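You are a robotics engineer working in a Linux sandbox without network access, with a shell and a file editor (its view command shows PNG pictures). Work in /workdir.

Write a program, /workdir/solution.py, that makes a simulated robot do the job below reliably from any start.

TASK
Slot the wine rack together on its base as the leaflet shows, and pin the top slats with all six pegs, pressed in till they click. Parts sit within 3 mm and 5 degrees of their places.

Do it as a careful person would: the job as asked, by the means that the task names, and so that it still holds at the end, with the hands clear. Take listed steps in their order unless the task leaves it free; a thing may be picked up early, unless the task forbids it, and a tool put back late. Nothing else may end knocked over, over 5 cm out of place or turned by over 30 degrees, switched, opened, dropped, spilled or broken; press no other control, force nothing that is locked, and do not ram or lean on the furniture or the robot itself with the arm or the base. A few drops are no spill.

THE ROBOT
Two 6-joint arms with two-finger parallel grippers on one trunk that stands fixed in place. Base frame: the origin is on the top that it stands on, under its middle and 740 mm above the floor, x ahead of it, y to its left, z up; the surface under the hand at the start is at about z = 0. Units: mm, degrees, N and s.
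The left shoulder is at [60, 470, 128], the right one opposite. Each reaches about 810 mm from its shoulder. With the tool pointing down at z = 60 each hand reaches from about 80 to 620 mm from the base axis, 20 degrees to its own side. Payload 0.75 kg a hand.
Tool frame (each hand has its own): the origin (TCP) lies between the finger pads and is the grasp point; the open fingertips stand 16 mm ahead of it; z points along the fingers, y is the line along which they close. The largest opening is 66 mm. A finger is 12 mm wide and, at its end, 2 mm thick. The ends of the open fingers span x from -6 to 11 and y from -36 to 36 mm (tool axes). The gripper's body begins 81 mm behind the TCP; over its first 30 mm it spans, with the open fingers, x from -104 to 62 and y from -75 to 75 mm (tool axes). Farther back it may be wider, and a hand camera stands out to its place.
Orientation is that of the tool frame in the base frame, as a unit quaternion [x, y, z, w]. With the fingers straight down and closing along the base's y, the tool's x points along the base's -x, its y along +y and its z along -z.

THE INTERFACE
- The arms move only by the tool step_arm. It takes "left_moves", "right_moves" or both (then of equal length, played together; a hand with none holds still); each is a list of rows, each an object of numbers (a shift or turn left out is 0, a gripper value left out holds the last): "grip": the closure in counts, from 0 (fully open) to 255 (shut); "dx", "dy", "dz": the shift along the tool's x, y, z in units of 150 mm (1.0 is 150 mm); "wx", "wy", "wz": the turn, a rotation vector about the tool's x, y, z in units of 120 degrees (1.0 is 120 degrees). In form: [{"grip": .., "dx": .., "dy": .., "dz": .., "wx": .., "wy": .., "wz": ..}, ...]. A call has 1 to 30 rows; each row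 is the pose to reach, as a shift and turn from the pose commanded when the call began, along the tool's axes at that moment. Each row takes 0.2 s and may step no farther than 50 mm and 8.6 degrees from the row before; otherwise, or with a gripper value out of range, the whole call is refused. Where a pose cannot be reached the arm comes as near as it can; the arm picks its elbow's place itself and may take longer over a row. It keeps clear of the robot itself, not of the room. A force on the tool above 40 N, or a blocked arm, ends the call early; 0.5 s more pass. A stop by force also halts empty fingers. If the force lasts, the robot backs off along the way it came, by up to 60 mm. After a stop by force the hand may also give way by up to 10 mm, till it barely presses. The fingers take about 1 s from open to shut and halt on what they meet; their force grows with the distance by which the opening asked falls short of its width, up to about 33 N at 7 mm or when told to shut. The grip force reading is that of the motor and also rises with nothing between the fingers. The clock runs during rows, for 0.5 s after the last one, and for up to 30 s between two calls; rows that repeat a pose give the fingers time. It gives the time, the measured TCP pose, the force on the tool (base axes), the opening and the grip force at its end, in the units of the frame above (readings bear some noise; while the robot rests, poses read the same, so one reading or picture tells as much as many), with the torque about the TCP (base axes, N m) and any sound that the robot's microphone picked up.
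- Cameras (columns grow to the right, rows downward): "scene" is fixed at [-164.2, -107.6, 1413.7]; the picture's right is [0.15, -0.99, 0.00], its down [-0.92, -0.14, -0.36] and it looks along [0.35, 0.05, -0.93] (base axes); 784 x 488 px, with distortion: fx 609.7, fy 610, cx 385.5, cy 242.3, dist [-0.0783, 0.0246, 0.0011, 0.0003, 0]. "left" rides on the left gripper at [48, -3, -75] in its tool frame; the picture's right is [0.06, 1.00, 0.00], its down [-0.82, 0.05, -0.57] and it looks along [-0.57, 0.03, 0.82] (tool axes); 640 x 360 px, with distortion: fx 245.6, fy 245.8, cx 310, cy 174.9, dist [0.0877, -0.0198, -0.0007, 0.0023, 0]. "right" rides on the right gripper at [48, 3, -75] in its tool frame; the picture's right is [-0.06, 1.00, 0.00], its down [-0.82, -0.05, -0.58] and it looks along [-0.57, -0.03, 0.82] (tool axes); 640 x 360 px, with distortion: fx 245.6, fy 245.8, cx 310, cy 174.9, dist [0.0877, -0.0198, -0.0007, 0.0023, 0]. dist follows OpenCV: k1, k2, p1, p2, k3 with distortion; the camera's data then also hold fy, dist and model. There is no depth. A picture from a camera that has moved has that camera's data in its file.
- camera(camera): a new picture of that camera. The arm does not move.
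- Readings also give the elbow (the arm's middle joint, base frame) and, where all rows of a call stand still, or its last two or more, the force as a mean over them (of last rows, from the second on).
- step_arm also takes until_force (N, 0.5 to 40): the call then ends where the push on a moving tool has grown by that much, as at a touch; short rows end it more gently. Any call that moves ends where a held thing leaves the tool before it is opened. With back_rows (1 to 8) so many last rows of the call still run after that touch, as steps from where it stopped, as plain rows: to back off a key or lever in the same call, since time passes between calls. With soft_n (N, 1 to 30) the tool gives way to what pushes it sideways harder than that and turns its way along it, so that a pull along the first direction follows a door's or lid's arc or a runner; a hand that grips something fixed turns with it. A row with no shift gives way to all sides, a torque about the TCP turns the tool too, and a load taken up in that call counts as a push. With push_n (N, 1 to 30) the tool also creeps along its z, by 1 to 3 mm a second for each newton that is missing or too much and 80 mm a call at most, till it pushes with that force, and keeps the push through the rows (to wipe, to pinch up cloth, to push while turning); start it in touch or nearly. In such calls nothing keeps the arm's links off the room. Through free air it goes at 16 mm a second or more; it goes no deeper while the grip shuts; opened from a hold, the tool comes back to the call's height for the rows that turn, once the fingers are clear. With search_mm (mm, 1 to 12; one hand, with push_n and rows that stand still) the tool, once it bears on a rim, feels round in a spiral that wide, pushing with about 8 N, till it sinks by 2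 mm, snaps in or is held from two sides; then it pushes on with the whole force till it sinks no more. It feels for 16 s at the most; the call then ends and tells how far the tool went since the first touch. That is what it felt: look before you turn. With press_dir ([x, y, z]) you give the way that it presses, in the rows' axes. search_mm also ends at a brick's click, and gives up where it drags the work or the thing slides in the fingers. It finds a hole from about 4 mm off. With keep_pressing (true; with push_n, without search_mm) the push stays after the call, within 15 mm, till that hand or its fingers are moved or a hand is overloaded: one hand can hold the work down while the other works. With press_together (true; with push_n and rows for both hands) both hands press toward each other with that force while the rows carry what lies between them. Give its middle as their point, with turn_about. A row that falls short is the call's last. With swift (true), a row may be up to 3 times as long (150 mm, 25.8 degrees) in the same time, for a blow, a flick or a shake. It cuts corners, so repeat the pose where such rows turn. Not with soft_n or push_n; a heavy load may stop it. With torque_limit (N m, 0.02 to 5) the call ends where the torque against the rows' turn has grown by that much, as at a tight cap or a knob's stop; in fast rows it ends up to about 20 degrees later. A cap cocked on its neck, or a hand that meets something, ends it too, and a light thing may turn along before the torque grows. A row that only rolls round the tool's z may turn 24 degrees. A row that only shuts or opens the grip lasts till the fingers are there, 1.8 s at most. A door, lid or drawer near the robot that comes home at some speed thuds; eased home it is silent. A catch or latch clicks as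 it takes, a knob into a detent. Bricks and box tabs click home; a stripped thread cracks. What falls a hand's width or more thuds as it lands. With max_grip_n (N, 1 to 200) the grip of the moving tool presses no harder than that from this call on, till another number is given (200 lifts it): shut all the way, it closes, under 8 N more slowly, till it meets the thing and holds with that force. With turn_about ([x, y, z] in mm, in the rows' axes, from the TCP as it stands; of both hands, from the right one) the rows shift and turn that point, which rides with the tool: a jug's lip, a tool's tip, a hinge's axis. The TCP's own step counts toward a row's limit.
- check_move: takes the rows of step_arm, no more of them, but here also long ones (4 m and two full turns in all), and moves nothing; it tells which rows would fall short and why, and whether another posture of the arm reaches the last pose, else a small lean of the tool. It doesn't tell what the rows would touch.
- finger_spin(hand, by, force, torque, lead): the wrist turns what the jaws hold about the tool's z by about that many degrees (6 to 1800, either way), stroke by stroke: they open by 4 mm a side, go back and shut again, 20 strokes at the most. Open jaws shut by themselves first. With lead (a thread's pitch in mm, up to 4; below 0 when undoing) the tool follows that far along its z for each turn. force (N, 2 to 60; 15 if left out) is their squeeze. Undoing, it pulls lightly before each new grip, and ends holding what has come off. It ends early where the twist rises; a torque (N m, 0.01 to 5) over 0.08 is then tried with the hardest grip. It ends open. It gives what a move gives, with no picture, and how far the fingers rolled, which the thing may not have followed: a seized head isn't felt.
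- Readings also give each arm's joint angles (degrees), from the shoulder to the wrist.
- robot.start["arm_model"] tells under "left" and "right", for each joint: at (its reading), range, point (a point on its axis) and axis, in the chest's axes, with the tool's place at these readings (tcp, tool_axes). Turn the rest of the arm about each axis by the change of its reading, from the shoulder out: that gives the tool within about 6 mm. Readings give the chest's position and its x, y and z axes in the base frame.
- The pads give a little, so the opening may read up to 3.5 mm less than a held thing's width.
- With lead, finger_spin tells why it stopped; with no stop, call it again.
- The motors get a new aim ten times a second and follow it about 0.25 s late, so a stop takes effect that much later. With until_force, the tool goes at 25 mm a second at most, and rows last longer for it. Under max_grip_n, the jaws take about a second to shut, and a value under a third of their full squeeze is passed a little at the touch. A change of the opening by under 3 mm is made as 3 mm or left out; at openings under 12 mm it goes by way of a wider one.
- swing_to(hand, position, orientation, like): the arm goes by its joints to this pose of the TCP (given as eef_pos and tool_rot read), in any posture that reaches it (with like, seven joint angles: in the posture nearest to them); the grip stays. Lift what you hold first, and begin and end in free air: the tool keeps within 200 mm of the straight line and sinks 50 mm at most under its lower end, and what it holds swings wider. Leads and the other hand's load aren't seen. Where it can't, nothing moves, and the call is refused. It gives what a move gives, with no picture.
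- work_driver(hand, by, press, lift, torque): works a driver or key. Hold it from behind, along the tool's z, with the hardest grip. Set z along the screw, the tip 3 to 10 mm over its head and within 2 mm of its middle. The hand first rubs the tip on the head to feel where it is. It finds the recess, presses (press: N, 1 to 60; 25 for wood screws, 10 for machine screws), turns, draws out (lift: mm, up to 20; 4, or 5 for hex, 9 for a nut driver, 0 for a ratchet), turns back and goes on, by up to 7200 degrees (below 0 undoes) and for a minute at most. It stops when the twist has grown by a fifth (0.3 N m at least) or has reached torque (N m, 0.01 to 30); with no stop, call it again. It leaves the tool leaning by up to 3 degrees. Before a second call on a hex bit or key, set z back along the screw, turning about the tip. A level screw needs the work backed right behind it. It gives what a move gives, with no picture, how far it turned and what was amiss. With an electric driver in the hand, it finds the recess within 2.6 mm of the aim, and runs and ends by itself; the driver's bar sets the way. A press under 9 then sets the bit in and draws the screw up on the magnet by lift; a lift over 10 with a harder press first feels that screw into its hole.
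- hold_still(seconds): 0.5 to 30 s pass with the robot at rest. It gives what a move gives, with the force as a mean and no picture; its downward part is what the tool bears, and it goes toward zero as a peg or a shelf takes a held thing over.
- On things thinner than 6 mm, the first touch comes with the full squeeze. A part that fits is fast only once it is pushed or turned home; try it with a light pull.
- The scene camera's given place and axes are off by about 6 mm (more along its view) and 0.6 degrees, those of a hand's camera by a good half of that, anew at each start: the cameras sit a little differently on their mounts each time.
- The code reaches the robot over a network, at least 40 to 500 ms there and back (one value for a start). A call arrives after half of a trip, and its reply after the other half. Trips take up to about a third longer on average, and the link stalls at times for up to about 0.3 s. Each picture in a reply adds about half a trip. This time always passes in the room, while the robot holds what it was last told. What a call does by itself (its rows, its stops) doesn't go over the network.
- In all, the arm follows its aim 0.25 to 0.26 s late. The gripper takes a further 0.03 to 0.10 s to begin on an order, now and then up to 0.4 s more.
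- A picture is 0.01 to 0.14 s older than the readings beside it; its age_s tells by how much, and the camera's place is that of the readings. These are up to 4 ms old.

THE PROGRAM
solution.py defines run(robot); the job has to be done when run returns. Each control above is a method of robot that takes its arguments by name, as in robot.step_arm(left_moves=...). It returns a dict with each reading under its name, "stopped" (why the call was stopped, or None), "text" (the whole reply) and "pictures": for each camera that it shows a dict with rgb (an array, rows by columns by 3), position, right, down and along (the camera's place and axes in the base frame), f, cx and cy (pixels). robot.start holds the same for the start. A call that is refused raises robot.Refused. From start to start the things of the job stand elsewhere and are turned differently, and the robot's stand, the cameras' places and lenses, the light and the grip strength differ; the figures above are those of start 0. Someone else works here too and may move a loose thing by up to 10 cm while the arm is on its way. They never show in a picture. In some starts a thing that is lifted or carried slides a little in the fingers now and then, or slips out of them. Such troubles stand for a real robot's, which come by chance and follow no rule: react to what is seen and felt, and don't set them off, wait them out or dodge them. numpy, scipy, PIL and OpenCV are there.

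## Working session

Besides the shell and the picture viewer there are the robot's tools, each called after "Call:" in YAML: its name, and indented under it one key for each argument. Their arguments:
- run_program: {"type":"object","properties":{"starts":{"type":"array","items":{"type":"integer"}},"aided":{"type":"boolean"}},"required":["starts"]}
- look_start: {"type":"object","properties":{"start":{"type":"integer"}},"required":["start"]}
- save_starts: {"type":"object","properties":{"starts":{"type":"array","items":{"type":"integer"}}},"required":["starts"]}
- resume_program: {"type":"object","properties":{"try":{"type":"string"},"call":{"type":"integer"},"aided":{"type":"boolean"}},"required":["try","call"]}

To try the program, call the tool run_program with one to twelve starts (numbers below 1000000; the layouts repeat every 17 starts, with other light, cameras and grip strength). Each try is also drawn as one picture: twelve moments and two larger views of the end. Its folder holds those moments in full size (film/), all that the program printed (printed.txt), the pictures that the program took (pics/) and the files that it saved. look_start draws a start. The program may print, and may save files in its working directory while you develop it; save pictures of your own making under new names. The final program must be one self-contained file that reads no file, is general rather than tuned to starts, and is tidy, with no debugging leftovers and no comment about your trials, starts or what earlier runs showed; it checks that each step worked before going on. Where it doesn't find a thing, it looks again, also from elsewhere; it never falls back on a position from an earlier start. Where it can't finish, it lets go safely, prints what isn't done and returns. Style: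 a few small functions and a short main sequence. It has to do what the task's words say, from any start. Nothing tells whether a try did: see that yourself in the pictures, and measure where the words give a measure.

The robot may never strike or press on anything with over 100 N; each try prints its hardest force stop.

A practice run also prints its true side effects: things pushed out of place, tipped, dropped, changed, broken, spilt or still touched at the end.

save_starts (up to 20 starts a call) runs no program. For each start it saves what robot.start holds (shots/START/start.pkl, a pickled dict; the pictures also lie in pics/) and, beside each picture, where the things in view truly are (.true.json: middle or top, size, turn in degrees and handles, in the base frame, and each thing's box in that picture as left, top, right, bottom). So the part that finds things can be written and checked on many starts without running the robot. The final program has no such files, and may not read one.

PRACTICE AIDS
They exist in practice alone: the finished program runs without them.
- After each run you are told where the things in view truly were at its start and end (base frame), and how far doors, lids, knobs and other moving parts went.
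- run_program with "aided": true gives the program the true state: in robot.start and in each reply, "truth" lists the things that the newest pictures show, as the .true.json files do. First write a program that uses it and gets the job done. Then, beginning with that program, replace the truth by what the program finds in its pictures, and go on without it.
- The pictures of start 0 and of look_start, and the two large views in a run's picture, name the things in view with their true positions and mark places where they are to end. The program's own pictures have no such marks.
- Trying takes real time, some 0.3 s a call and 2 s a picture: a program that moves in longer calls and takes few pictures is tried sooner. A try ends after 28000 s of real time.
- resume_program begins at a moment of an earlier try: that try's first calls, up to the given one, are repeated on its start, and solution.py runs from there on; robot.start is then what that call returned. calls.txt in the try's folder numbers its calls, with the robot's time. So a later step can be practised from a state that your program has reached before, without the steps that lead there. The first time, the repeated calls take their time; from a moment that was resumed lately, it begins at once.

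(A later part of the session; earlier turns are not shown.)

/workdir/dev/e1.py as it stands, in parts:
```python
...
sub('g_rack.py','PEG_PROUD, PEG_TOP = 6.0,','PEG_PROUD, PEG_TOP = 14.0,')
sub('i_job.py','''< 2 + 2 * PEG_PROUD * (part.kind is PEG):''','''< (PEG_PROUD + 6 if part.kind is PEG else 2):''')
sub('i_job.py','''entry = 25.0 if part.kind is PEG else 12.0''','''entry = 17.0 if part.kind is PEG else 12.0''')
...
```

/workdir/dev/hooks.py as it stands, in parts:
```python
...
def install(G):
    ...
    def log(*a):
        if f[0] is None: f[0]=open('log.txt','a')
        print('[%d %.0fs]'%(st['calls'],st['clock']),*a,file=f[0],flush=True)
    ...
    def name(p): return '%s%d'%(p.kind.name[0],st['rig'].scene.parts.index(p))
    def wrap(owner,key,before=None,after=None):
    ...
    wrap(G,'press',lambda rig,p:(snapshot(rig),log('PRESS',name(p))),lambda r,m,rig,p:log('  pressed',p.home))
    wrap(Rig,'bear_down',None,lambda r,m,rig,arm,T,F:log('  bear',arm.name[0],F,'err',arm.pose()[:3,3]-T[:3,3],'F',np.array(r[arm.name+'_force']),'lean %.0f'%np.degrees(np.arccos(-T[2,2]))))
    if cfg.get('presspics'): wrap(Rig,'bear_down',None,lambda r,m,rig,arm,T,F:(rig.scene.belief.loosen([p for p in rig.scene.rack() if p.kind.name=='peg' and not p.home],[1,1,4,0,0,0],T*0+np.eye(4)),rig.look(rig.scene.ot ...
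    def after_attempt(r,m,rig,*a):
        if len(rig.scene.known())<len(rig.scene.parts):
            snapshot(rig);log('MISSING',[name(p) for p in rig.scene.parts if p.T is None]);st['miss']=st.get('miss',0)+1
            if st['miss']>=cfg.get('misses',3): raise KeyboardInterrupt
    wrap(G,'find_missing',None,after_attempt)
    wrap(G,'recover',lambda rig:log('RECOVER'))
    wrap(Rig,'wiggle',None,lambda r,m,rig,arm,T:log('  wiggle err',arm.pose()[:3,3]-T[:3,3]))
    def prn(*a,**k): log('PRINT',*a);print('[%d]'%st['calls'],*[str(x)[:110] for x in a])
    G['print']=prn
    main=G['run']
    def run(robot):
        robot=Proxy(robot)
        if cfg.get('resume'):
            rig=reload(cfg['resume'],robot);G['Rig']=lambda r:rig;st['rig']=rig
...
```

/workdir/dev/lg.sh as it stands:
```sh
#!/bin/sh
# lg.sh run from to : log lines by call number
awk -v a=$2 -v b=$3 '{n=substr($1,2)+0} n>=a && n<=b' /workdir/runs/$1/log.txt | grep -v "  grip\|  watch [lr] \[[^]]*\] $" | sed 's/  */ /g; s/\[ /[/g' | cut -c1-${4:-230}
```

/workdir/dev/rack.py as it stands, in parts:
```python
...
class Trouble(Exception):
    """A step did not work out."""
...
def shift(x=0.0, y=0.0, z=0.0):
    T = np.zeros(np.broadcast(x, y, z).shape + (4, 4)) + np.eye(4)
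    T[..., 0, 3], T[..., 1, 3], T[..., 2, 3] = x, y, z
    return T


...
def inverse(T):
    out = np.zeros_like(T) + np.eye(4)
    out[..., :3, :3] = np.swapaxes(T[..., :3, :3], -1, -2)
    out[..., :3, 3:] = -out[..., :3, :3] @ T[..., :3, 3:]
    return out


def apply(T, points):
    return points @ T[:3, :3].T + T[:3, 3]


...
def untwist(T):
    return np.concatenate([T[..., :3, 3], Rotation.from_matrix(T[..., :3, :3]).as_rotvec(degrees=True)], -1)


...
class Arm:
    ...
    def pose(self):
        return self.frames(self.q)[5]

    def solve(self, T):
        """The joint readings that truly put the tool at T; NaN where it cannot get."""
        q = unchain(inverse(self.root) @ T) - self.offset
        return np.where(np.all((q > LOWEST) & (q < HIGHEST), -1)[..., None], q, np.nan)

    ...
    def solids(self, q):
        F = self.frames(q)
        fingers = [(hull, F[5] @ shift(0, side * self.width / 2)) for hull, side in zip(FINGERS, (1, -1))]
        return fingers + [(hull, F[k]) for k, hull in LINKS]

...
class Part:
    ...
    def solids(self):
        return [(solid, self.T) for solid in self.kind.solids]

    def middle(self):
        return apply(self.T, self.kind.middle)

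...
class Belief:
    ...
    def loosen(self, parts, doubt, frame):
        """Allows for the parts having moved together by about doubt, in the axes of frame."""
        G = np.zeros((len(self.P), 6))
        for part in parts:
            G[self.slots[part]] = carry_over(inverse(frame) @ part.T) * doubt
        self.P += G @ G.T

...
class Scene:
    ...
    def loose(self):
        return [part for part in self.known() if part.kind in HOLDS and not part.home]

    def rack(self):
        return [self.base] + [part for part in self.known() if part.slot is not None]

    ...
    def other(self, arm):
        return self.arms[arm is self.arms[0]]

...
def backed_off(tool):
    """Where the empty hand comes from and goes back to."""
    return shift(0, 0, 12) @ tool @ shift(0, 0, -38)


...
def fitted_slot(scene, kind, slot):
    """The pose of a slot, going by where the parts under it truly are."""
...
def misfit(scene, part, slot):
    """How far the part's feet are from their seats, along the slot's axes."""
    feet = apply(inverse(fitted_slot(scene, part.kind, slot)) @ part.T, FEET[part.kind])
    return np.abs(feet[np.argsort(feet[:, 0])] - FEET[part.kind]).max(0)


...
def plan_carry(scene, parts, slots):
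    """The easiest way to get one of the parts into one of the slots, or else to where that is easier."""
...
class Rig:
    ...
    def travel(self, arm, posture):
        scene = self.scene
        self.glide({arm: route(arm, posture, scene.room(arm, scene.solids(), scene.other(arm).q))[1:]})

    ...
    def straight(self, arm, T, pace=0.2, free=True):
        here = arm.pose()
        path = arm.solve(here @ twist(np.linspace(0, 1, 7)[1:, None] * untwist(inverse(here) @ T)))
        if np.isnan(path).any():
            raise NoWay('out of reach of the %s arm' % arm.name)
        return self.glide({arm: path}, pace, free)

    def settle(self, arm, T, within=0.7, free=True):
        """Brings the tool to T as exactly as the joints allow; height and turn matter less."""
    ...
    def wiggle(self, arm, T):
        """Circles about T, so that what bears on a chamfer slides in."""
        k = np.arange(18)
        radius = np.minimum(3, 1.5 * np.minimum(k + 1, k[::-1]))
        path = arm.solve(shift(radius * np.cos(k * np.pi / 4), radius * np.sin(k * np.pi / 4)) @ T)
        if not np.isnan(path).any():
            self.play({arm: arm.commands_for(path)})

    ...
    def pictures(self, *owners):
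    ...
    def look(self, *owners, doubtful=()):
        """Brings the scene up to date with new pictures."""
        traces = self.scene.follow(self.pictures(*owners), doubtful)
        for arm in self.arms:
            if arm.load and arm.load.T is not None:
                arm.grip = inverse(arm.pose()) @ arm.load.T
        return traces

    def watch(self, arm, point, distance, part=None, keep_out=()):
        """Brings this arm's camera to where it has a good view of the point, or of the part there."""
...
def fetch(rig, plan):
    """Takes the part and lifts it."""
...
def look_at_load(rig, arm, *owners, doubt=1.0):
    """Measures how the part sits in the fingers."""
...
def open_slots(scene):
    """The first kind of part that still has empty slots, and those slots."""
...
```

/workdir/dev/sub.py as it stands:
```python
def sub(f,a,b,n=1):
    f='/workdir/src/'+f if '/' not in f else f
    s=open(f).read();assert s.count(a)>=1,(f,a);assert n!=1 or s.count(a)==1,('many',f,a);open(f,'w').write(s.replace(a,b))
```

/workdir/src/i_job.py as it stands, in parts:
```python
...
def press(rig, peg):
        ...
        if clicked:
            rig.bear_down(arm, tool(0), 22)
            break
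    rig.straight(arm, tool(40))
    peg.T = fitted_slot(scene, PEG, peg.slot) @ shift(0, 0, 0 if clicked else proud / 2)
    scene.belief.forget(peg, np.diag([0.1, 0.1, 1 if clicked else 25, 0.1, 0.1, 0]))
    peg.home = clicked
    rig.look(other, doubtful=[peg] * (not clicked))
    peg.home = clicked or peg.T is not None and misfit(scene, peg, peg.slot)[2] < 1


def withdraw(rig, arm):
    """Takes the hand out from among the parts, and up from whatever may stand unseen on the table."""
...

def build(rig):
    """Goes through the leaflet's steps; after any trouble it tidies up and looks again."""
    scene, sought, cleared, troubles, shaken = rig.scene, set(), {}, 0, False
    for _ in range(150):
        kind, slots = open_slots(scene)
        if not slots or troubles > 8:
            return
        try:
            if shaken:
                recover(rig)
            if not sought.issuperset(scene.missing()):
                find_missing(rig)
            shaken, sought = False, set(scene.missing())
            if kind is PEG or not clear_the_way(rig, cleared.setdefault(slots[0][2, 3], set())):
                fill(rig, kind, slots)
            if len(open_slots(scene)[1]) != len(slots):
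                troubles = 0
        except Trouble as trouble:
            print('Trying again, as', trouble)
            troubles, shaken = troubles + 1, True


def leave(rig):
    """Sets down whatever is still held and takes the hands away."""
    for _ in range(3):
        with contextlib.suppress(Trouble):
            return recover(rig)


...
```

Call:
resume_program:
  try: "018_start37"
  call: 68
  aided: true

```text
start 37: the program ran to its end; ended at 175 s after 30 calls; force stops 0; side effects: none; picture: runs/020_start37/film.png
truly, at the start (base frame, mm): wine rack base middle [382.0, -26.0, 18.0], turned 103.0 degrees; scalloped rail middle [237.0, 272.0, 28.0], turned -90.0 degrees; scalloped rail middle [304.0, 253.0, 28.0], turned 106.0 degrees; notched side board middle [132.0, -228.0, 38.0], turned -69.0 degrees; notched side board middle [244.0, -227.0, 38.0], turned -93.0 degrees; scalloped rail middle [142.0, 269.0, 28.0], turned -102.0 degrees; scalloped rail middle [398.0, 361.0, 28.0], turned -96.0 degrees; drilled side board middle [345.0, -260.0, 38.0], turned -90.0 degrees; drilled side board middle [400.0, -260.0, 38.0], turned -90.0 degrees; top slat middle [158.0, 4.0, 6.0], turned 129.0 degrees; top slat middle [479.0, 309.0, 6.0], turned -81.0 degrees; top slat middle [287.0, -491.0, 6.0], turned -144.0 degrees; oak peg middle [554.0, -390.0, 6.0], turned -27.0 degrees; oak peg middle [601.0, -392.0, 6.0], turned -2.0 degrees; oak peg middle [581.0, 4.0, 6.0], turned 50.0 degrees; oak peg middle [525.0, -84.0, 6.0], turned -90.0 degrees
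truly, at the end (base frame, mm): wine rack base middle [382.0, -26.0, 18.0], turned 103.0 degrees; scalloped rail middle [237.0, 272.0, 28.0], turned -90.0 degrees; scalloped rail middle [304.0, 253.0, 28.0], turned 106.0 degrees; notched side board middle [132.0, -228.0, 38.0], turned -69.0 degrees; notched side board middle [244.0, -227.0, 38.0], turned -93.0 degrees; scalloped rail middle [142.0, 269.0, 28.0], turned -102.0 degrees; scalloped rail middle [326.0, -39.0, 48.0], turned -77.0 degrees; drilled side board middle [345.0, -260.0, 38.0], turned -90.0 degrees; drilled side board middle [400.0, -260.0, 38.0], turned -90.0 degrees; top slat middle [158.0, 4.0, 6.0], turned 129.0 degrees; top slat middle [479.0, 309.0, 6.0], turned -81.0 degrees; top slat middle [287.0, -491.0, 6.0], turned -144.0 degrees; oak peg middle [172.0, 125.0, 6.0], turned 160.0 degrees; oak peg middle [485.0, -405.0, 6.0], turned -35.0 degrees; peg holder middle [485.0, -250.0, 11.0], turned -90.0 degrees; wine rack leaflet middle [656.0, 263.0, 133.0], turned -91.0 degrees
calls 98 clock 174.0 cpu 5
home r8
```

```bash
cd /workdir; dev/lg.sh 020_start37 68 100 200| sed 's/.*inhand/   inhand/'
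```

```text
[70 0s] CARRY left r8 [402.2 359.4 28. ] -> [332.2 -42.3 47.8] slot cost 2.5 lean 10/10 at [-3.2 -0. 39.6] cpu 3
[72 138s] travel r [278.9 -449.6 311.6] err [-1.3 -0.2 0.6]
[74 143s] travel l [402.6 361.4 89. ] err [0.1 -1.4 0. ]
[76 143s] look l:0.83 s:0.84 | 
[77 146s] straight l d [-0.5 -5.4 -48.7] err [1.1 1.5 1. ] [-0.2 -0.1 0.1] F [1.2 -0.5 2.1] CONTACT
[78 147s] straight l d [-1.1 -1.5 -1.5] err [-0.1 0.9 0.4] [-0.1 -0. 0.2] F [2.3 0.5 2.1] CONTACT
[80 150s] straight l d [0. 0. 30.] err [-1.7 -0.1 -3. ] [0.4 -0.2 0.1] F [-1. -0.2 -4.5] 
[81 154s] travel l [334.6 -42.6 88.3] err [1.8 1.9 -1.2]
   inhand [-1. -0.9 -0.8 0.1 0.1 0. ] ; feet [0.6 -0.9 29.7 0.6 -1.4 30.6]
[86 162s] straight l d [-1.1 -0.9 -14.1] err [1. 0.3 0.2] [-0.2 -0.1 0.1] F [1.3 -2.8 2.1] 
   inhand [-0.7 -0.7 -0.5 0.2 0.1 0. ] ; feet [0.1 -1.2 15.9 0.1 -1.2 15.7]
[89 164s] straight l d [-1.1 -0.6 -3.8] err [0.7 0.2 1.5] [-0. -0.2 0. ] F [1. -1.4 0.4] 
[90 166s] straight l d [-0.7 -0.2 -1.5] err [-0.9 0.1 -2.8] [0.1 0.5 0.2] F [-3.3 5.2 -0.6] 
[91 167s] straight l d [0.9 -0.1 2.8] err [0.2 -0. -1.1] [0. 0.3 -0.1] F [5.1 -9.7 -0.1] 
[92 169s] straight l d [-0.2 0. -12.4] err [-0.1 -0.1 2. ] [-0.1 -0.2 -0.2] F [1.4 -2.8 1.5] CONTACT
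   inhand [-0.7 -0.5 -0.3 -0.9 0.4 0.2] ; feet [-0.2 -0.8 0.3 -0.2 -0.3 0.4]
[96 174s] straight l d [-1.8 6.6 49.4] err [-1. 0.9 0.9] [0.1 0.1 -0.1] F [-0.6 0.5 -3.8] 
[98 174s] look l:0.77 r:0.86 | feet [-0.1 -0.2 0.2 -0.1 0.1 -0.1]
```

```bash
cd /workdir; cat > dev/s2.py <<'E'
S=rig.scene;rig.pictures(*rig.arms)
kind,slots=open_slots(S);plan=plan_carry(S,[p for p in S.loose() if p.kind is kind],slots);ST['plan']=plan
fetch(rig,plan);arm,part=plan.arm,plan.part;other=S.other(arm);in_slot=inverse(S.base.T@plan.slot)@plan.goal
def tool(h,d=(0,0)): return shift(0,0,h)@fitted_slot(S,part.kind,plan.slot)@shift(*d)@in_slot@inverse(arm.grip)
rig.travel(arm,arm.solve(tool(30)));rig.watch(other,part.middle()-[0,0,20],240,part,arm.solids(arm.solve(tool(0)))+arm.solids(arm.solve(backed_off(tool(0)))))
def z(): look_at_load(rig,arm,other);return misfit(S,part,plan.slot)[2]
z();b0=S.base.T
for d in [(1.5,0),(-1.5,0),(0,1.5),(0,-1.5),(2,2),(-2,2),(2,-2),(-2,-2),(3,0),(0,3)]:
    rig.settle(arm,tool(12,d));rig.straight(arm,tool(-1.5,d),.06,free=False);a=z();b=None
    if a>2:
        rig.wiggle(arm,tool(max(a-6,-1.5),d));rig.straight(arm,tool(-1.5,d),.06,free=False);b=z()
    print(d,'%.1f'%a,b and '%.1f'%b,untwist(inverse(b0)@S.base.T)[[0,1,5]])
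    rig.straight(arm,shift(0,0,20)@arm.pose());z()
E
echo '{"resume":"/workdir/runs/018_start37/snap/0068.pkl","script":"/workdir/dev/s2.py"}' > dev/cfg.json
```

```text
(no output)
```

Call:
resume_program:
  try: "018_start37"
  call: 68
  aided: true

```text
start 37: the program ran to its end; ended at 289 s after 131 calls; force stops 0; side effects: rack rail3 is still touched; picture: runs/021_start37/film.png
truly, at the start (base frame, mm): wine rack base middle [382.0, -26.0, 18.0], turned 103.0 degrees; scalloped rail middle [237.0, 272.0, 28.0], turned -90.0 degrees; scalloped rail middle [304.0, 253.0, 28.0], turned 106.0 degrees; notched side board middle [132.0, -228.0, 38.0], turned -69.0 degrees; notched side board middle [244.0, -227.0, 38.0], turned -93.0 degrees; scalloped rail middle [142.0, 269.0, 28.0], turned -102.0 degrees; scalloped rail middle [398.0, 361.0, 28.0], turned -96.0 degrees; drilled side board middle [345.0, -260.0, 38.0], turned -90.0 degrees; drilled side board middle [400.0, -260.0, 38.0], turned -90.0 degrees; top slat middle [158.0, 4.0, 6.0], turned 129.0 degrees; top slat middle [479.0, 309.0, 6.0], turned -81.0 degrees; top slat middle [287.0, -491.0, 6.0], turned -144.0 degrees; oak peg middle [554.0, -390.0, 6.0], turned -27.0 degrees; oak peg middle [601.0, -392.0, 6.0], turned -2.0 degrees; oak peg middle [581.0, 4.0, 6.0], turned 50.0 degrees; oak peg middle [525.0, -84.0, 6.0], turned -90.0 degrees
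truly, at the end (base frame, mm): wine rack base middle [379.0, -29.0, 18.0], turned 103.0 degrees; scalloped rail middle [237.0, 272.0, 28.0], turned -90.0 degrees; scalloped rail middle [304.0, 253.0, 28.0], turned 106.0 degrees; notched side board middle [132.0, -228.0, 38.0], turned -69.0 degrees; notched side board middle [244.0, -227.0, 38.0], turned -93.0 degrees; scalloped rail middle [142.0, 269.0, 28.0], turned -102.0 degrees; scalloped rail middle [322.0, -41.0, 66.0], turned -77.0 degrees; drilled side board middle [345.0, -260.0, 38.0], turned -90.0 degrees; drilled side board middle [400.0, -260.0, 38.0], turned -90.0 degrees; top slat middle [158.0, 4.0, 6.0], turned 129.0 degrees; top slat middle [479.0, 309.0, 6.0], turned -81.0 degrees; top slat middle [287.0, -491.0, 6.0], turned -144.0 degrees; oak peg middle [554.0, -390.0, 6.0], turned -27.0 degrees; oak peg middle [601.0, -392.0, 6.0], turned -2.0 degrees; oak peg middle [172.0, 125.0, 6.0], turned 160.0 degrees; oak peg middle [485.0, -405.0, 6.0], turned -35.0 degrees
[89] (1.5, 0) 1.2 None [ 0.1  0.1 -0. ]
[101] (-1.5, 0) 6.8 1.0 [-0.4  0.3  0.1]
[109] (0, 1.5) 0.3 None [-0.5  0.6  0.1]
[120] (0, -1.5) 0.2 None [-0.3  0.6  0. ]
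[131] (2, 2) 0.7 None [-0.4  1.   0. ]
[146] (-2, 2) 7.9 0.4 [-0.8  2.5  0.1]
[161] (2, -2) 8.1 8.4 [-1.5  4.6 -0.1]
[173] (-2, -2) 15.2 3.7 [-3.2  3.4 -0.3]
[187] (3, 0) 8.3 1.1 [-3.5  3.3 -0.4]
[196] (0, 3) 0.5 None [-3.2  3.4 -0.4]
calls 199 clock 288.3 cpu 6
home
```

```bash
cd /workdir; ./e <<'E'
from sub import sub
sub('i_job.py','''    peg.home = clicked or peg.T is not None and misfit(scene, peg, peg.slot)[2] < 1
''','''    peg.home = clicked or peg.T is not None and misfit(scene, peg, peg.slot)[2] < 1
    if not peg.home:
        raise Trouble('the peg has not clicked')
''')
sub('i_job.py','''def leave(rig):''','''def inspect(rig):
    """Looks the rack over from two sides, and notes which parts are truly in their places."""
    scene = rig.scene
    for arm in rig.arms:
        rig.watch(arm, apply(scene.base.T, np.array([0, 0, 200.0])), 280)
    for part in scene.rack()[1:]:
        scene.belief.loosen([part], np.array([1, 1, 1.5, 0.3, 0.3, 0.3]), part.T)
    rig.look(*rig.arms)
    for part in scene.rack()[1:]:
        part.home &= misfit(scene, part, part.slot).max() < 3


def leave(rig):''')
sub('i_job.py','''        build(rig)
    except''','''        build(rig)
        inspect(rig)
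    except''')
sub('/workdir/dev/hooks.py','''    wrap(G,'recover',''','''    wrap(G,'inspect',None,lambda r,m,rig:log('INSPECT',' '.join('%s%s'%(name(p),G['misfit'](rig.scene,p,p.slot)) for p in rig.scene.rack()[1:])))
    wrap(G,'recover',''')
E
echo '{}' > dev/cfg.json; cp -r src bak/src_022
```

```text
(no output)
```

Call:
run_program:
  starts: [47,48,49,50,52,53,55,56,57,58,59,60]

```text
start 47: the program ran to its end; ended at 1265 s after 496 calls; force stops 0; side effects: none; picture: runs/022_start47/film.png
truly, at the start (base frame, mm): wine rack base middle [362.0, 63.0, 18.0], turned -93.0 degrees; scalloped rail middle [264.0, 401.0, 28.0], turned -86.0 degrees; scalloped rail middle [145.0, 283.0, 28.0], turned -107.0 degrees; notched side board middle [246.0, -162.0, 38.0], turned -94.0 degrees; notched side board middle [171.0, -93.0, 38.0], turned -89.0 degrees; scalloped rail middle [330.0, 325.0, 28.0], turned -100.0 degrees; scalloped rail middle [400.0, 480.0, 28.0], turned 89.0 degrees; drilled side board middle [351.0, -155.0, 38.0], turned -84.0 degrees; drilled side board middle [400.0, -160.0, 38.0], turned -90.0 degrees; top slat middle [226.0, 81.0, 6.0], turned -92.0 degrees; top slat middle [486.0, 328.0, 6.0], turned 106.0 degrees; top slat middle [424.0, -360.0, 6.0], turned -11.0 degrees; oak peg middle [523.0, 155.0, 6.0], turned -55.0 degrees; oak peg middle [621.0, -95.0, 6.0], turned -99.0 degrees; oak peg middle [533.0, 65.0, 6.0], turned 155.0 degrees; oak peg middle [564.0, -176.0, 6.0], turned -29.0 degrees
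truly, at the end (base frame, mm): wine rack base middle [363.0, 63.0, 18.0], turned -93.0 degrees; scalloped rail middle [305.0, 66.0, 148.0], turned 87.0 degrees; scalloped rail middle [421.0, 60.0, 148.0], turned 87.0 degrees; notched side board middle [358.0, -42.0, 98.0], turned -3.0 degrees; notched side board middle [368.0, 167.0, 98.0], turned -3.0 degrees; scalloped rail middle [421.0, 59.0, 48.0], turned -93.0 degrees; scalloped rail middle [305.0, 65.0, 48.0], turned -93.0 degrees; drilled side board middle [358.0, -42.0, 198.0], turned 177.0 degrees; drilled side board middle [222.0, -58.0, 16.0], turned 68.0 degrees; top slat middle [167.0, 134.0, 6.0], turned -115.0 degrees; top slat middle [486.0, 328.0, 6.0], turned 106.0 degrees; top slat middle [424.0, -360.0, 6.0], turned -11.0 degrees; oak peg middle [402.0, 266.0, 6.0], turned -72.0 degrees; oak peg middle [621.0, -95.0, 6.0], turned -99.0 degrees; oak peg middle [476.0, -283.0, 6.0], turned -134.0 degrees; oak peg middle [164.0, -210.0, 6.0], turned -53.0 degrees
[292] Trying again, as the drilled board cannot be made out
[431] Trying again, as no drilled board can be got at
calls 496 clock 1262.7 cpu 220
home n2 n3 d5 r6 r7 r8 r9

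start 48: the program ran to its end; ended at 1510 s after 806 calls; force stops 0; side effects: none; picture: runs/022_start48/film.png
truly, at the start (base frame, mm): wine rack base middle [365.0, 150.0, 18.0], turned -86.0 degrees; scalloped rail middle [181.0, 482.0, 28.0], turned -92.0 degrees; scalloped rail middle [262.0, 429.0, 28.0], turned -103.0 degrees; notched side board middle [120.0, -23.0, 38.0], turned -100.0 degrees; notched side board middle [279.0, -81.0, 38.0], turned -98.0 degrees; scalloped rail middle [330.0, 438.0, 28.0], turned -92.0 degrees; scalloped rail middle [376.0, 454.0, 28.0], turned -88.0 degrees; drilled side board middle [325.0, -130.0, 38.0], turned -91.0 degrees; drilled side board middle [422.0, -129.0, 38.0], turned -89.0 degrees; top slat middle [125.0, 208.0, 6.0], turned 106.0 degrees; top slat middle [433.0, 527.0, 6.0], turned -92.0 degrees; top slat middle [471.0, -382.0, 6.0], turned -31.0 degrees; oak peg middle [221.0, -99.0, 6.0], turned -167.0 degrees; oak peg middle [134.0, -212.0, 6.0], turned -126.0 degrees; oak peg middle [534.0, 61.0, 6.0], turned -60.0 degrees; oak peg middle [232.0, 99.0, 6.0], turned -1.0 degrees
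truly, at the end (base frame, mm): wine rack base middle [407.0, 190.0, 18.0], turned -83.0 degrees; scalloped rail middle [464.0, 198.0, 148.0], turned -83.0 degrees; scalloped rail middle [349.0, 184.0, 148.0], turned 97.0 degrees; notched side board middle [420.0, 87.0, 98.0], turned 7.0 degrees; notched side board middle [394.0, 295.0, 98.0], turned 7.0 degrees; scalloped rail middle [465.0, 198.0, 48.0], turned -83.0 degrees; scalloped rail middle [350.0, 183.0, 48.0], turned -83.0 degrees; drilled side board middle [393.0, 296.0, 198.0], turned 7.0 degrees; drilled side board middle [419.0, 87.0, 198.0], turned 7.0 degrees; top slat middle [461.0, 198.0, 239.0], turned -83.0 degrees; top slat middle [350.0, 184.0, 239.0], turned 97.0 degrees; top slat middle [406.0, 191.0, 239.0], turned 97.0 degrees; oak peg middle [448.0, 303.0, 238.0], turned 129.0 degrees; oak peg middle [393.0, 296.0, 238.0], turned 131.0 degrees; oak peg middle [419.0, 87.0, 238.0], turned 115.0 degrees; oak peg middle [475.0, 94.0, 238.0], turned 159.0 degrees
[44] Trying again, as the base cannot be made out
[53] Trying again, as something has been moved
[806] The rack is built and pinned.
calls 806 clock 1509.5 cpu 64
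home d2 d3 n4 n5 r6 r7 r8 r9 s10 s11 s12 p14 p15 p16 p17 p18 p19

start 49: the program ran to its end; ended at 1197 s after 715 calls; force stops 0; side effects: none; picture: runs/022_start49/film.png
truly, at the start (base frame, mm): wine rack base middle [436.0, -13.0, 18.0], turned 101.0 degrees; scalloped rail middle [240.0, 201.0, 28.0], turned -87.0 degrees; scalloped rail middle [310.0, 308.0, 28.0], turned 95.0 degrees; notched side board middle [245.0, -255.0, 38.0], turned -89.0 degrees; notched side board middle [304.0, -258.0, 38.0], turned -91.0 degrees; scalloped rail middle [147.0, 207.0, 28.0], turned 73.0 degrees; scalloped rail middle [378.0, 290.0, 28.0], turned -90.0 degrees; drilled side board middle [339.0, -249.0, 38.0], turned -89.0 degrees; drilled side board middle [388.0, -250.0, 38.0], turned -87.0 degrees; top slat middle [78.0, -176.0, 6.0], turned 99.0 degrees; top slat middle [478.0, 301.0, 6.0], turned 85.0 degrees; top slat middle [244.0, -501.0, 6.0], turned 72.0 degrees; oak peg middle [594.0, -97.0, 6.0], turned 5.0 degrees; oak peg middle [259.0, -44.0, 6.0], turned -16.0 degrees; oak peg middle [385.0, -418.0, 6.0], turned -21.0 degrees; oak peg middle [568.0, -385.0, 6.0], turned -124.0 degrees
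truly, at the end (base frame, mm): wine rack base middle [436.0, -13.0, 18.0], turned 101.0 degrees; scalloped rail middle [378.0, -24.0, 148.0], turned -79.0 degrees; scalloped rail middle [492.0, -2.0, 48.0], turned -79.0 degrees; notched side board middle [455.0, -116.0, 98.0], turned -169.0 degrees; notched side board middle [415.0, 90.0, 98.0], turned 11.0 degrees; scalloped rail middle [491.0, -2.0, 148.0], turned -79.0 degrees; scalloped rail middle [378.0, -24.0, 48.0], turned -79.0 degrees; drilled side board middle [454.0, -116.0, 198.0], turned -169.0 degrees; drilled side board middle [414.0, 90.0, 198.0], turned -169.0 degrees; top slat middle [489.0, -2.0, 239.0], turned 101.0 degrees; top slat middle [379.0, -23.0, 239.0], turned 101.0 degrees; top slat middle [434.0, -13.0, 239.0], turned -79.0 degrees; oak peg middle [399.0, -127.0, 238.0], turned -79.0 degrees; oak peg middle [359.0, 80.0, 238.0], turned -167.0 degrees; oak peg middle [414.0, 91.0, 238.0], turned -167.0 degrees; oak peg middle [454.0, -116.0, 239.0], turned -131.0 degrees
[471] Trying again, as the peg has not clicked
[525] Trying again, as the peg has not clicked
[688] Trying again, as the peg has not clicked
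[715] The rack is built and pinned.
calls 715 clock 1197.1 cpu 51
home d2 n3 d4 n5 r6 r7 r8 r9 s10 s11 s12 p14 p15 p16 p17 p18 p19

start 50: the program ran to its end; ended at 1150 s after 692 calls; force stops 0; side effects: none; picture: runs/022_start50/film.png
truly, at the start (base frame, mm): wine rack base middle [339.0, -3.0, 18.0], turned -90.0 degrees; scalloped rail middle [205.0, 282.0, 28.0], turned -88.0 degrees; scalloped rail middle [264.0, 261.0, 28.0], turned -89.0 degrees; notched side board middle [244.0, -229.0, 38.0], turned -100.0 degrees; notched side board middle [307.0, -302.0, 38.0], turned -91.0 degrees; scalloped rail middle [113.0, 153.0, 28.0], turned 81.0 degrees; scalloped rail middle [306.0, 264.0, 28.0], turned 89.0 degrees; drilled side board middle [346.0, -270.0, 38.0], turned -89.0 degrees; drilled side board middle [405.0, -298.0, 38.0], turned -76.0 degrees; top slat middle [155.0, -117.0, 6.0], turned 76.0 degrees; top slat middle [412.0, 348.0, 6.0], turned -121.0 degrees; top slat middle [362.0, -466.0, 6.0], turned 2.0 degrees; oak peg middle [574.0, 53.0, 6.0], turned -47.0 degrees; oak peg middle [563.0, -314.0, 6.0], turned 91.0 degrees; oak peg middle [466.0, 22.0, 6.0], turned 51.0 degrees; oak peg middle [554.0, -81.0, 6.0], turned 50.0 degrees
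truly, at the end (base frame, mm): wine rack base middle [340.0, -2.0, 18.0], turned -90.0 degrees; scalloped rail middle [398.0, -3.0, 48.0], turned 90.0 degrees; scalloped rail middle [281.0, -1.0, 148.0], turned 90.0 degrees; notched side board middle [339.0, -107.0, 98.0], turned 180.0 degrees; notched side board middle [340.0, 103.0, 98.0], turned 180.0 degrees; scalloped rail middle [282.0, -2.0, 48.0], turned 90.0 degrees; scalloped rail middle [397.0, -2.0, 148.0], turned 90.0 degrees; drilled side board middle [339.0, 104.0, 198.0], turned 0.0 degrees; drilled side board middle [338.0, -107.0, 198.0], turned 179.0 degrees; top slat middle [338.0, -1.0, 239.0], turned 90.0 degrees; top slat middle [283.0, -1.0, 239.0], turned -90.0 degrees; top slat middle [394.0, -2.0, 239.0], turned -90.0 degrees; oak peg middle [395.0, 103.0, 238.0], turned 93.0 degrees; oak peg middle [282.0, -106.0, 238.0], turned -90.0 degrees; oak peg middle [338.0, -107.0, 239.0], turned -97.0 degrees; oak peg middle [283.0, 104.0, 238.0], turned -125.0 degrees
[692] The rack is built and pinned.
calls 692 clock 1149.8 cpu 52
home n2 d3 d4 n5 r6 r7 r8 r9 s10 s11 s12 p14 p15 p16 p17 p18 p19

start 52: the program ran to its end; ended at 1052 s after 447 calls; force stops 0; side effects: none; picture: runs/022_start52/film.png
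truly, at the start (base frame, mm): wine rack base middle [370.0, 142.0, 18.0], turned -88.0 degrees; scalloped rail middle [236.0, 435.0, 28.0], turned -90.0 degrees; scalloped rail middle [275.0, 420.0, 28.0], turned -90.0 degrees; notched side board middle [149.0, -32.0, 38.0], turned -84.0 degrees; notched side board middle [237.0, -75.0, 38.0], turned -79.0 degrees; scalloped rail middle [432.0, 405.0, 28.0], turned 101.0 degrees; scalloped rail middle [346.0, 416.0, 28.0], turned -76.0 degrees; drilled side board middle [331.0, -76.0, 38.0], turned -98.0 degrees; drilled side board middle [398.0, -96.0, 38.0], turned -104.0 degrees; top slat middle [177.0, 273.0, 6.0], turned -84.0 degrees; top slat middle [512.0, 491.0, 6.0], turned 87.0 degrees; top slat middle [336.0, -287.0, 6.0], turned 167.0 degrees; oak peg middle [245.0, 222.0, 6.0], turned -153.0 degrees; oak peg middle [628.0, 50.0, 6.0], turned -124.0 degrees; oak peg middle [507.0, 27.0, 6.0], turned 80.0 degrees; oak peg middle [610.0, 6.0, 6.0], turned -56.0 degrees
truly, at the end (base frame, mm): wine rack base middle [370.0, 142.0, 18.0], turned -88.0 degrees; scalloped rail middle [313.0, 140.0, 148.0], turned -89.0 degrees; scalloped rail middle [428.0, 143.0, 48.0], turned 91.0 degrees; notched side board middle [368.0, 247.0, 98.0], turned 2.0 degrees; notched side board middle [373.0, 36.0, 98.0], turned 2.0 degrees; scalloped rail middle [452.0, 390.0, 8.0], turned 98.0 degrees; scalloped rail middle [312.0, 140.0, 48.0], turned -89.0 degrees; drilled side board middle [331.0, -76.0, 38.0], turned -98.0 degrees; drilled side board middle [398.0, -96.0, 38.0], turned -104.0 degrees; top slat middle [177.0, 273.0, 6.0], turned -84.0 degrees; top slat middle [513.0, 491.0, 6.0], turned 88.0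 degrees; top slat middle [336.0, -287.0, 6.0], turned 167.0 degrees; oak peg middle [192.0, 37.0, 6.0], turned 109.0 degrees; oak peg middle [513.0, 295.0, 6.0], turned -144.0 degrees; oak peg middle [117.0, 165.0, 6.0], turned 136.0 degrees; oak peg middle [138.0, 105.0, 6.0], turned -177.0 degrees
[120] Trying again, as the arm was stopped: stopped in row 6 (left hand): the held thing left the tool; the commanded pose is now the
[380] Trying again, as no rail can be got at
calls 447 clock 1051.4 cpu 239
home n2 n4 r6 r8 r9

start 53: the program ran to its end; ended at 1113 s after 675 calls; force stops 0; side effects: none; picture: runs/022_start53/film.png
truly, at the start (base frame, mm): wine rack base middle [360.0, 68.0, 18.0], turned -98.0 degrees; scalloped rail middle [104.0, 320.0, 28.0], turned -168.0 degrees; scalloped rail middle [270.0, 395.0, 28.0], turned -94.0 degrees; notched side board middle [193.0, -167.0, 38.0], turned -99.0 degrees; notched side board middle [281.0, -167.0, 38.0], turned -95.0 degrees; scalloped rail middle [337.0, 386.0, 28.0], turned -94.0 degrees; scalloped rail middle [418.0, 417.0, 28.0], turned 104.0 degrees; drilled side board middle [347.0, -156.0, 38.0], turned -97.0 degrees; drilled side board middle [400.0, -160.0, 38.0], turned -90.0 degrees; top slat middle [121.0, 142.0, 6.0], turned -111.0 degrees; top slat middle [502.0, 390.0, 6.0], turned -93.0 degrees; top slat middle [337.0, -394.0, 6.0], turned 133.0 degrees; oak peg middle [480.0, -307.0, 6.0], turned 78.0 degrees; oak peg middle [557.0, -211.0, 6.0], turned 95.0 degrees; oak peg middle [491.0, -32.0, 6.0], turned 160.0 degrees; oak peg middle [513.0, 122.0, 6.0], turned 25.0 degrees
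truly, at the end (base frame, mm): wine rack base middle [360.0, 68.0, 18.0], turned -98.0 degrees; scalloped rail middle [417.0, 60.0, 148.0], turned -98.0 degrees; scalloped rail middle [302.0, 75.0, 148.0], turned 82.0 degrees; notched side board middle [373.0, 172.0, 98.0], turned -8.0 degrees; notched side board middle [346.0, -36.0, 98.0], turned -8.0 degrees; scalloped rail middle [417.0, 60.0, 48.0], turned 82.0 degrees; scalloped rail middle [302.0, 76.0, 48.0], turned 82.0 degrees; drilled side board middle [373.0, 172.0, 198.0], turned -8.0 degrees; drilled side board middle [345.0, -37.0, 198.0], turned 172.0 degrees; top slat middle [359.0, 68.0, 239.0], turned -98.0 degrees; top slat middle [303.0, 75.0, 239.0], turned -98.0 degrees; top slat middle [414.0, 60.0, 239.0], turned -98.0 degrees; oak peg middle [345.0, -37.0, 239.0], turned -95.0 degrees; oak peg middle [317.0, 179.0, 238.0], turned -165.0 degrees; oak peg middle [400.0, -44.0, 239.0], turned -82.0 degrees; oak peg middle [428.0, 164.0, 238.0], turned 111.0 degrees
[603] Trying again, as the peg has not clicked
[675] The rack is built and pinned.
calls 675 clock 1113.2 cpu 51
home n2 n3 d4 d5 r6 r7 r8 r9 s10 s11 s12 p14 p15 p16 p17 p18 p19

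start 55: the program ran to its end; ended at 1324 s after 769 calls; force stops 0; side effects: none; picture: runs/022_start55/film.png
truly, at the start (base frame, mm): wine rack base middle [357.0, 5.0, 18.0], turned -94.0 degrees; scalloped rail middle [188.0, 327.0, 28.0], turned -92.0 degrees; scalloped rail middle [514.0, 320.0, 28.0], turned 92.0 degrees; notched side board middle [107.0, -198.0, 38.0], turned -75.0 degrees; notched side board middle [237.0, -240.0, 38.0], turned -117.0 degrees; scalloped rail middle [283.0, 277.0, 28.0], turned -76.0 degrees; scalloped rail middle [380.0, 274.0, 28.0], turned -93.0 degrees; drilled side board middle [357.0, -229.0, 38.0], turned -83.0 degrees; drilled side board middle [403.0, -244.0, 38.0], turned -88.0 degrees; top slat middle [207.0, 44.0, 6.0], turned -89.0 degrees; top slat middle [432.0, 281.0, 6.0], turned -91.0 degrees; top slat middle [293.0, -410.0, 6.0], turned -164.0 degrees; oak peg middle [554.0, -274.0, 6.0], turned 83.0 degrees; oak peg middle [617.0, -398.0, 6.0], turned -47.0 degrees; oak peg middle [578.0, -126.0, 6.0], turned -121.0 degrees; oak peg middle [578.0, -16.0, 6.0], turned -19.0 degrees
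truly, at the end (base frame, mm): wine rack base middle [358.0, 3.0, 18.0], turned -94.0 degrees; scalloped rail middle [415.0, 0.0, 148.0], turned 86.0 degrees; scalloped rail middle [299.0, 7.0, 48.0], turned 86.0 degrees; notched side board middle [364.0, 108.0, 98.0], turned 176.0 degrees; notched side board middle [350.0, -101.0, 98.0], turned 176.0 degrees; scalloped rail middle [299.0, 8.0, 148.0], turned -94.0 degrees; scalloped rail middle [415.0, -1.0, 48.0], turned -94.0 degrees; drilled side board middle [349.0, -101.0, 198.0], turned 176.0 degrees; drilled side board middle [364.0, 109.0, 198.0], turned -4.0 degrees; top slat middle [301.0, 8.0, 239.0], turned -94.0 degrees; top slat middle [356.0, 4.0, 239.0], turned -94.0 degrees; top slat middle [412.0, 0.0, 239.0], turned 86.0 degrees; oak peg middle [364.0, 109.0, 238.0], turned -156.0 degrees; oak peg middle [419.0, 105.0, 238.0], turned 102.0 degrees; oak peg middle [349.0, -101.0, 238.0], turned -110.0 degrees; oak peg middle [405.0, -105.0, 238.0], turned -108.0 degrees
[652] Trying again, as out of reach of the right arm
[769] The rack is built and pinned.
calls 769 clock 1324.4 cpu 56
home d2 n3 d4 n5 r6 r7 r8 r9 s10 s11 s12 p14 p15 p16 p17 p18 p19

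start 56: the program ran to its end; ended at 1332 s after 778 calls; force stops 0; side effects: none; picture: runs/022_start56/film.png
truly, at the start (base frame, mm): wine rack base middle [407.0, 116.0, 18.0], turned 96.0 degrees; scalloped rail middle [217.0, 340.0, 28.0], turned -106.0 degrees; scalloped rail middle [322.0, 421.0, 28.0], turned -95.0 degrees; notched side board middle [254.0, -159.0, 38.0], turned -90.0 degrees; notched side board middle [290.0, -160.0, 38.0], turned -90.0 degrees; scalloped rail middle [492.0, 395.0, 28.0], turned 87.0 degrees; scalloped rail middle [373.0, 428.0, 28.0], turned -89.0 degrees; drilled side board middle [340.0, -179.0, 38.0], turned -78.0 degrees; drilled side board middle [399.0, -175.0, 38.0], turned -94.0 degrees; top slat middle [114.0, 35.0, 6.0], turned -93.0 degrees; top slat middle [432.0, 407.0, 6.0], turned -91.0 degrees; top slat middle [529.0, -366.0, 6.0], turned -17.0 degrees; oak peg middle [586.0, -105.0, 6.0], turned -101.0 degrees; oak peg middle [569.0, -37.0, 6.0], turned -46.0 degrees; oak peg middle [613.0, 44.0, 6.0], turned 172.0 degrees; oak peg middle [563.0, 87.0, 6.0], turned -51.0 degrees
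truly, at the end (base frame, mm): wine rack base middle [407.0, 116.0, 18.0], turned 96.0 degrees; scalloped rail middle [463.0, 124.0, 148.0], turned 96.0 degrees; scalloped rail middle [348.0, 111.0, 148.0], turned -84.0 degrees; notched side board middle [394.0, 221.0, 98.0], turned 6.0 degrees; notched side board middle [418.0, 13.0, 98.0], turned -174.0 degrees; scalloped rail middle [349.0, 110.0, 48.0], turned 96.0 degrees; scalloped rail middle [464.0, 123.0, 48.0], turned -84.0 degrees; drilled side board middle [393.0, 222.0, 198.0], turned 6.0 degrees; drilled side board middle [417.0, 13.0, 198.0], turned -174.0 degrees; top slat middle [460.0, 124.0, 239.0], turned -83.0 degrees; top slat middle [349.0, 112.0, 239.0], turned -84.0 degrees; top slat middle [405.0, 118.0, 239.0], turned -84.0 degrees; oak peg middle [449.0, 229.0, 239.0], turned 111.0 degrees; oak peg middle [361.0, 7.0, 238.0], turned -113.0 degrees; oak peg middle [337.0, 216.0, 239.0], turned -157.0 degrees; oak peg middle [417.0, 13.0, 239.0], turned -85.0 degrees
[77] Trying again, as the arm was stopped: stopped in row 10 (right hand): the held thing left the tool; the commanded pose is now t
[368] Trying again, as the arm was stopped: stopped in row 5 (right hand): the held thing left the tool; the commanded pose is now th
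[559] Trying again, as the peg has not clicked
[578] Trying again, as the peg has not clicked
[778] The rack is built and pinned.
calls 778 clock 1331.8 cpu 63
home d2 n3 d4 n5 r6 r7 r8 r9 s10 s11 s12 p14 p15 p16 p17 p18 p19

start 57: the program ran to its end; ended at 999 s after 503 calls; force stops 0; side effects: none; picture: runs/022_start57/film.png
truly, at the start (base frame, mm): wine rack base middle [345.0, 6.0, 18.0], turned -174.0 degrees; scalloped rail middle [335.0, 265.0, 28.0], turned 84.0 degrees; scalloped rail middle [257.0, 297.0, 28.0], turned 85.0 degrees; notched side board middle [246.0, -251.0, 38.0], turned -81.0 degrees; notched side board middle [290.0, -260.0, 38.0], turned -90.0 degrees; scalloped rail middle [495.0, 157.0, 28.0], turned 90.0 degrees; scalloped rail middle [384.0, 254.0, 28.0], turned -88.0 degrees; drilled side board middle [343.0, -272.0, 38.0], turned -85.0 degrees; drilled side board middle [417.0, -250.0, 38.0], turned -95.0 degrees; top slat middle [145.0, -20.0, 6.0], turned 77.0 degrees; top slat middle [440.0, 280.0, 6.0], turned -90.0 degrees; top slat middle [364.0, -398.0, 6.0], turned -2.0 degrees; oak peg middle [297.0, -127.0, 6.0], turned -166.0 degrees; oak peg middle [656.0, -195.0, 6.0], turned 31.0 degrees; oak peg middle [434.0, -465.0, 6.0], turned -78.0 degrees; oak peg middle [552.0, -159.0, 6.0], turned -139.0 degrees
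truly, at the end (base frame, mm): wine rack base middle [345.0, 6.0, 18.0], turned -174.0 degrees; scalloped rail middle [340.0, 63.0, 148.0], turned 6.0 degrees; scalloped rail middle [351.0, -52.0, 148.0], turned 6.0 degrees; notched side board middle [241.0, -5.0, 98.0], turned 96.0 degrees; notched side board middle [450.0, 16.0, 98.0], turned -84.0 degrees; scalloped rail middle [351.0, -52.0, 48.0], turned -174.0 degrees; scalloped rail middle [340.0, 64.0, 48.0], turned 6.0 degrees; drilled side board middle [451.0, 16.0, 198.0], turned -85.0 degrees; drilled side board middle [242.0, -5.0, 198.0], turned -85.0 degrees; top slat middle [352.0, -50.0, 239.0], turned 5.0 degrees; top slat middle [341.0, 61.0, 239.0], turned 5.0 degrees; top slat middle [423.0, -99.0, 6.0], turned -179.0 degrees; oak peg middle [547.0, -412.0, 6.0], turned 20.0 degrees; oak peg middle [656.0, -195.0, 6.0], turned 31.0 degrees; oak peg middle [62.0, -160.0, 6.0], turned -102.0 degrees; oak peg middle [434.0, -465.0, 6.0], turned -78.0 degrees
[340] Trying again, as the arm was stopped: stopped in row 15 (right hand): the held thing left the tool; the commanded pose is now t
calls 503 clock 997.4 cpu 82
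home d2 d3 n4 n5 r6 r7 r8 r9 s10 s12

start 58: the program ran to its end; ended at 922 s after 575 calls; force stops 0; side effects: none; picture: runs/022_start58/film.png
truly, at the start (base frame, mm): wine rack base middle [371.0, 27.0, 18.0], turned -89.0 degrees; scalloped rail middle [217.0, 382.0, 28.0], turned -95.0 degrees; scalloped rail middle [290.0, 286.0, 28.0], turned -83.0 degrees; notched side board middle [226.0, -192.0, 38.0], turned -85.0 degrees; notched side board middle [294.0, -198.0, 38.0], turned -91.0 degrees; scalloped rail middle [360.0, 348.0, 28.0], turned 93.0 degrees; scalloped rail middle [166.0, 119.0, 28.0], turned 91.0 degrees; drilled side board middle [360.0, -225.0, 38.0], turned -88.0 degrees; drilled side board middle [404.0, -211.0, 38.0], turned -86.0 degrees; top slat middle [220.0, 82.0, 6.0], turned -90.0 degrees; top slat middle [442.0, 328.0, 6.0], turned -93.0 degrees; top slat middle [376.0, -365.0, 6.0], turned -1.0 degrees; oak peg middle [176.0, -216.0, 6.0], turned 68.0 degrees; oak peg middle [122.0, -68.0, 6.0], turned -52.0 degrees; oak peg middle [464.0, -425.0, 6.0], turned 17.0 degrees; oak peg middle [242.0, -463.0, 6.0], turned 147.0 degrees
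truly, at the end (base frame, mm): wine rack base middle [371.0, 27.0, 18.0], turned -89.0 degrees; scalloped rail middle [429.0, 27.0, 148.0], turned 91.0 degrees; scalloped rail middle [313.0, 25.0, 148.0], turned -89.0 degrees; notched side board middle [369.0, 132.0, 98.0], turned 1.0 degrees; notched side board middle [373.0, -78.0, 98.0], turned -179.0 degrees; scalloped rail middle [429.0, 28.0, 48.0], turned 91.0 degrees; scalloped rail middle [313.0, 26.0, 48.0], turned 91.0 degrees; drilled side board middle [369.0, 108.0, 183.0], turned -180.0 degrees; drilled side board middle [373.0, -79.0, 198.0], turned -179.0 degrees; top slat middle [313.0, 13.0, 222.0], turned -88.0 degrees; top slat middle [427.0, -24.0, 228.0], turned 91.0 degrees; top slat middle [371.0, 29.0, 220.0], turned 91.0 degrees; oak peg middle [176.0, -216.0, 6.0], turned 68.0 degrees; oak peg middle [122.0, -68.0, 6.0], turned -52.0 degrees; oak peg middle [464.0, -425.0, 6.0], turned 17.0 degrees; oak peg middle [242.0, -463.0, 6.0], turned 147.0 degrees
[299] Trying again, as something has been moved
[307] Trying again, as something has been moved
[356] Trying again, as the slat has not stayed in its place
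[388] Trying again, as the slat has not stayed in its place
[401] Trying again, as no way for the left arm
[438] Trying again, as the slat has not stayed in its place
[470] Trying again, as the slat has not stayed in its place
[482] Trying again, as no way for the left arm
[517] Trying again, as the slat has not stayed in its place
[530] Trying again, as no way for the left arm
[565] Trying again, as the slat has not stayed in its place
[575] Not in place: slat, slat, slat, peg, peg, peg, peg, peg, peg
calls 575 clock 922.2 cpu 52
home d2 n3 d4 n5 r6 r7 r8 r9

start 59: the program ran to its end; ended at 1209 s after 712 calls; force stops 0; side effects: none; picture: runs/022_start59/film.png
truly, at the start (base frame, mm): wine rack base middle [350.0, 145.0, 18.0], turned 3.0 degrees; scalloped rail middle [205.0, 489.0, 28.0], turned -111.0 degrees; scalloped rail middle [294.0, 387.0, 28.0], turned -85.0 degrees; notched side board middle [147.0, -48.0, 38.0], turned -88.0 degrees; notched side board middle [292.0, -75.0, 38.0], turned -90.0 degrees; scalloped rail middle [516.0, 275.0, 28.0], turned 93.0 degrees; scalloped rail middle [376.0, 438.0, 28.0], turned -82.0 degrees; drilled side board middle [334.0, -105.0, 38.0], turned -92.0 degrees; drilled side board middle [383.0, -105.0, 38.0], turned -85.0 degrees; top slat middle [115.0, 220.0, 6.0], turned 80.0 degrees; top slat middle [462.0, 430.0, 6.0], turned -89.0 degrees; top slat middle [350.0, -255.0, 6.0], turned 0.0 degrees; oak peg middle [205.0, -39.0, 6.0], turned -152.0 degrees; oak peg middle [536.0, 40.0, 6.0], turned 154.0 degrees; oak peg middle [525.0, -292.0, 6.0], turned -64.0 degrees; oak peg middle [350.0, -362.0, 6.0], turned -81.0 degrees
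truly, at the end (base frame, mm): wine rack base middle [350.0, 145.0, 18.0], turned 3.0 degrees; scalloped rail middle [352.0, 88.0, 148.0], turned 3.0 degrees; scalloped rail middle [346.0, 204.0, 148.0], turned 3.0 degrees; notched side board middle [244.0, 140.0, 98.0], turned -87.0 degrees; notched side board middle [454.0, 152.0, 98.0], turned -87.0 degrees; scalloped rail middle [346.0, 204.0, 48.0], turned -177.0 degrees; scalloped rail middle [353.0, 88.0, 48.0], turned 3.0 degrees; drilled side board middle [244.0, 140.0, 198.0], turned -87.0 degrees; drilled side board middle [453.0, 153.0, 198.0], turned -87.0 degrees; top slat middle [348.0, 147.0, 239.0], turned 3.0 degrees; top slat middle [346.0, 202.0, 239.0], turned 3.0 degrees; top slat middle [352.0, 91.0, 239.0], turned -177.0 degrees; oak peg middle [247.0, 84.0, 238.0], turned -75.0 degrees; oak peg middle [450.0, 209.0, 239.0], turned 92.0 degrees; oak peg middle [456.0, 97.0, 238.0], turned -119.0 degrees; oak peg middle [244.0, 140.0, 239.0], turned -72.0 degrees
[470] Trying again, as the peg has not clicked
[534] Trying again, as the peg has not clicked
[712] The rack is built and pinned.
calls 712 clock 1208.5 cpu 49
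home n2 n3 d4 d5 r6 r7 r8 r9 s10 s11 s12 p14 p15 p16 p17 p18 p19

start 60: the program ran to its end; ended at 819 s after 415 calls; force stops 0; side effects: none; picture: runs/022_start60/film.png
truly, at the start (base frame, mm): wine rack base middle [360.0, 69.0, 18.0], turned -91.0 degrees; scalloped rail middle [149.0, 186.0, 28.0], turned -84.0 degrees; scalloped rail middle [267.0, 368.0, 28.0], turned -94.0 degrees; notched side board middle [130.0, -60.0, 38.0], turned -107.0 degrees; notched side board middle [221.0, -156.0, 38.0], turned -90.0 degrees; scalloped rail middle [349.0, 327.0, 28.0], turned -90.0 degrees; scalloped rail middle [516.0, 259.0, 28.0], turned -85.0 degrees; drilled side board middle [340.0, -147.0, 38.0], turned -99.0 degrees; drilled side board middle [409.0, -148.0, 38.0], turned -86.0 degrees; top slat middle [223.0, 84.0, 6.0], turned -93.0 degrees; top slat middle [420.0, 414.0, 6.0], turned -81.0 degrees; top slat middle [267.0, -313.0, 6.0], turned -174.0 degrees; oak peg middle [327.0, -398.0, 6.0], turned -11.0 degrees; oak peg middle [565.0, -99.0, 7.0], turned 167.0 degrees; oak peg middle [717.0, -79.0, 6.0], turned -105.0 degrees; oak peg middle [541.0, -144.0, 6.0], turned -123.0 degrees
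truly, at the end (base frame, mm): wine rack base middle [373.0, 102.0, 18.0], turned -93.0 degrees; scalloped rail middle [171.0, 117.0, 28.0], turned -123.0 degrees; scalloped rail middle [344.0, 400.0, 28.0], turned -82.0 degrees; notched side board middle [379.0, 206.0, 98.0], turned -3.0 degrees; notched side board middle [221.0, -156.0, 38.0], turned -90.0 degrees; scalloped rail middle [431.0, 99.0, 48.0], turned -93.0 degrees; scalloped rail middle [315.0, 105.0, 48.0], turned -93.0 degrees; drilled side board middle [340.0, -147.0, 38.0], turned -99.0 degrees; drilled side board middle [409.0, -148.0, 38.0], turned -86.0 degrees; top slat middle [548.0, -391.0, 6.0], turned -126.0 degrees; top slat middle [420.0, 414.0, 6.0], turned -81.0 degrees; top slat middle [267.0, -313.0, 6.0], turned -174.0 degrees; oak peg middle [327.0, -398.0, 6.0], turned -11.0 degrees; oak peg middle [565.0, -99.0, 7.0], turned 167.0 degrees; oak peg middle [717.0, -79.0, 6.0], turned -105.0 degrees; oak peg middle [541.0, -144.0, 6.0], turned -123.0 degrees
[236] Trying again, as no room for the left arm
[255] Trying again, as no room for the left arm
[277] Trying again, as no room for the left arm
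[299] Trying again, as no room for the left arm
[322] Trying again, as no room for the left arm
[342] Trying again, as no room for the left arm
[363] Trying again, as no room for the left arm
[384] Trying again, as no room for the left arm
[405] Trying again, as no room for the left arm
[410] Giving up, as the rail cannot be made out
[415] Not in place: notched board, drilled board, drilled board, rail, rail, rail, slat, slat, slat, peg, peg, peg, 
calls 415 clock 819.3 cpu 98
home n4 r8
```

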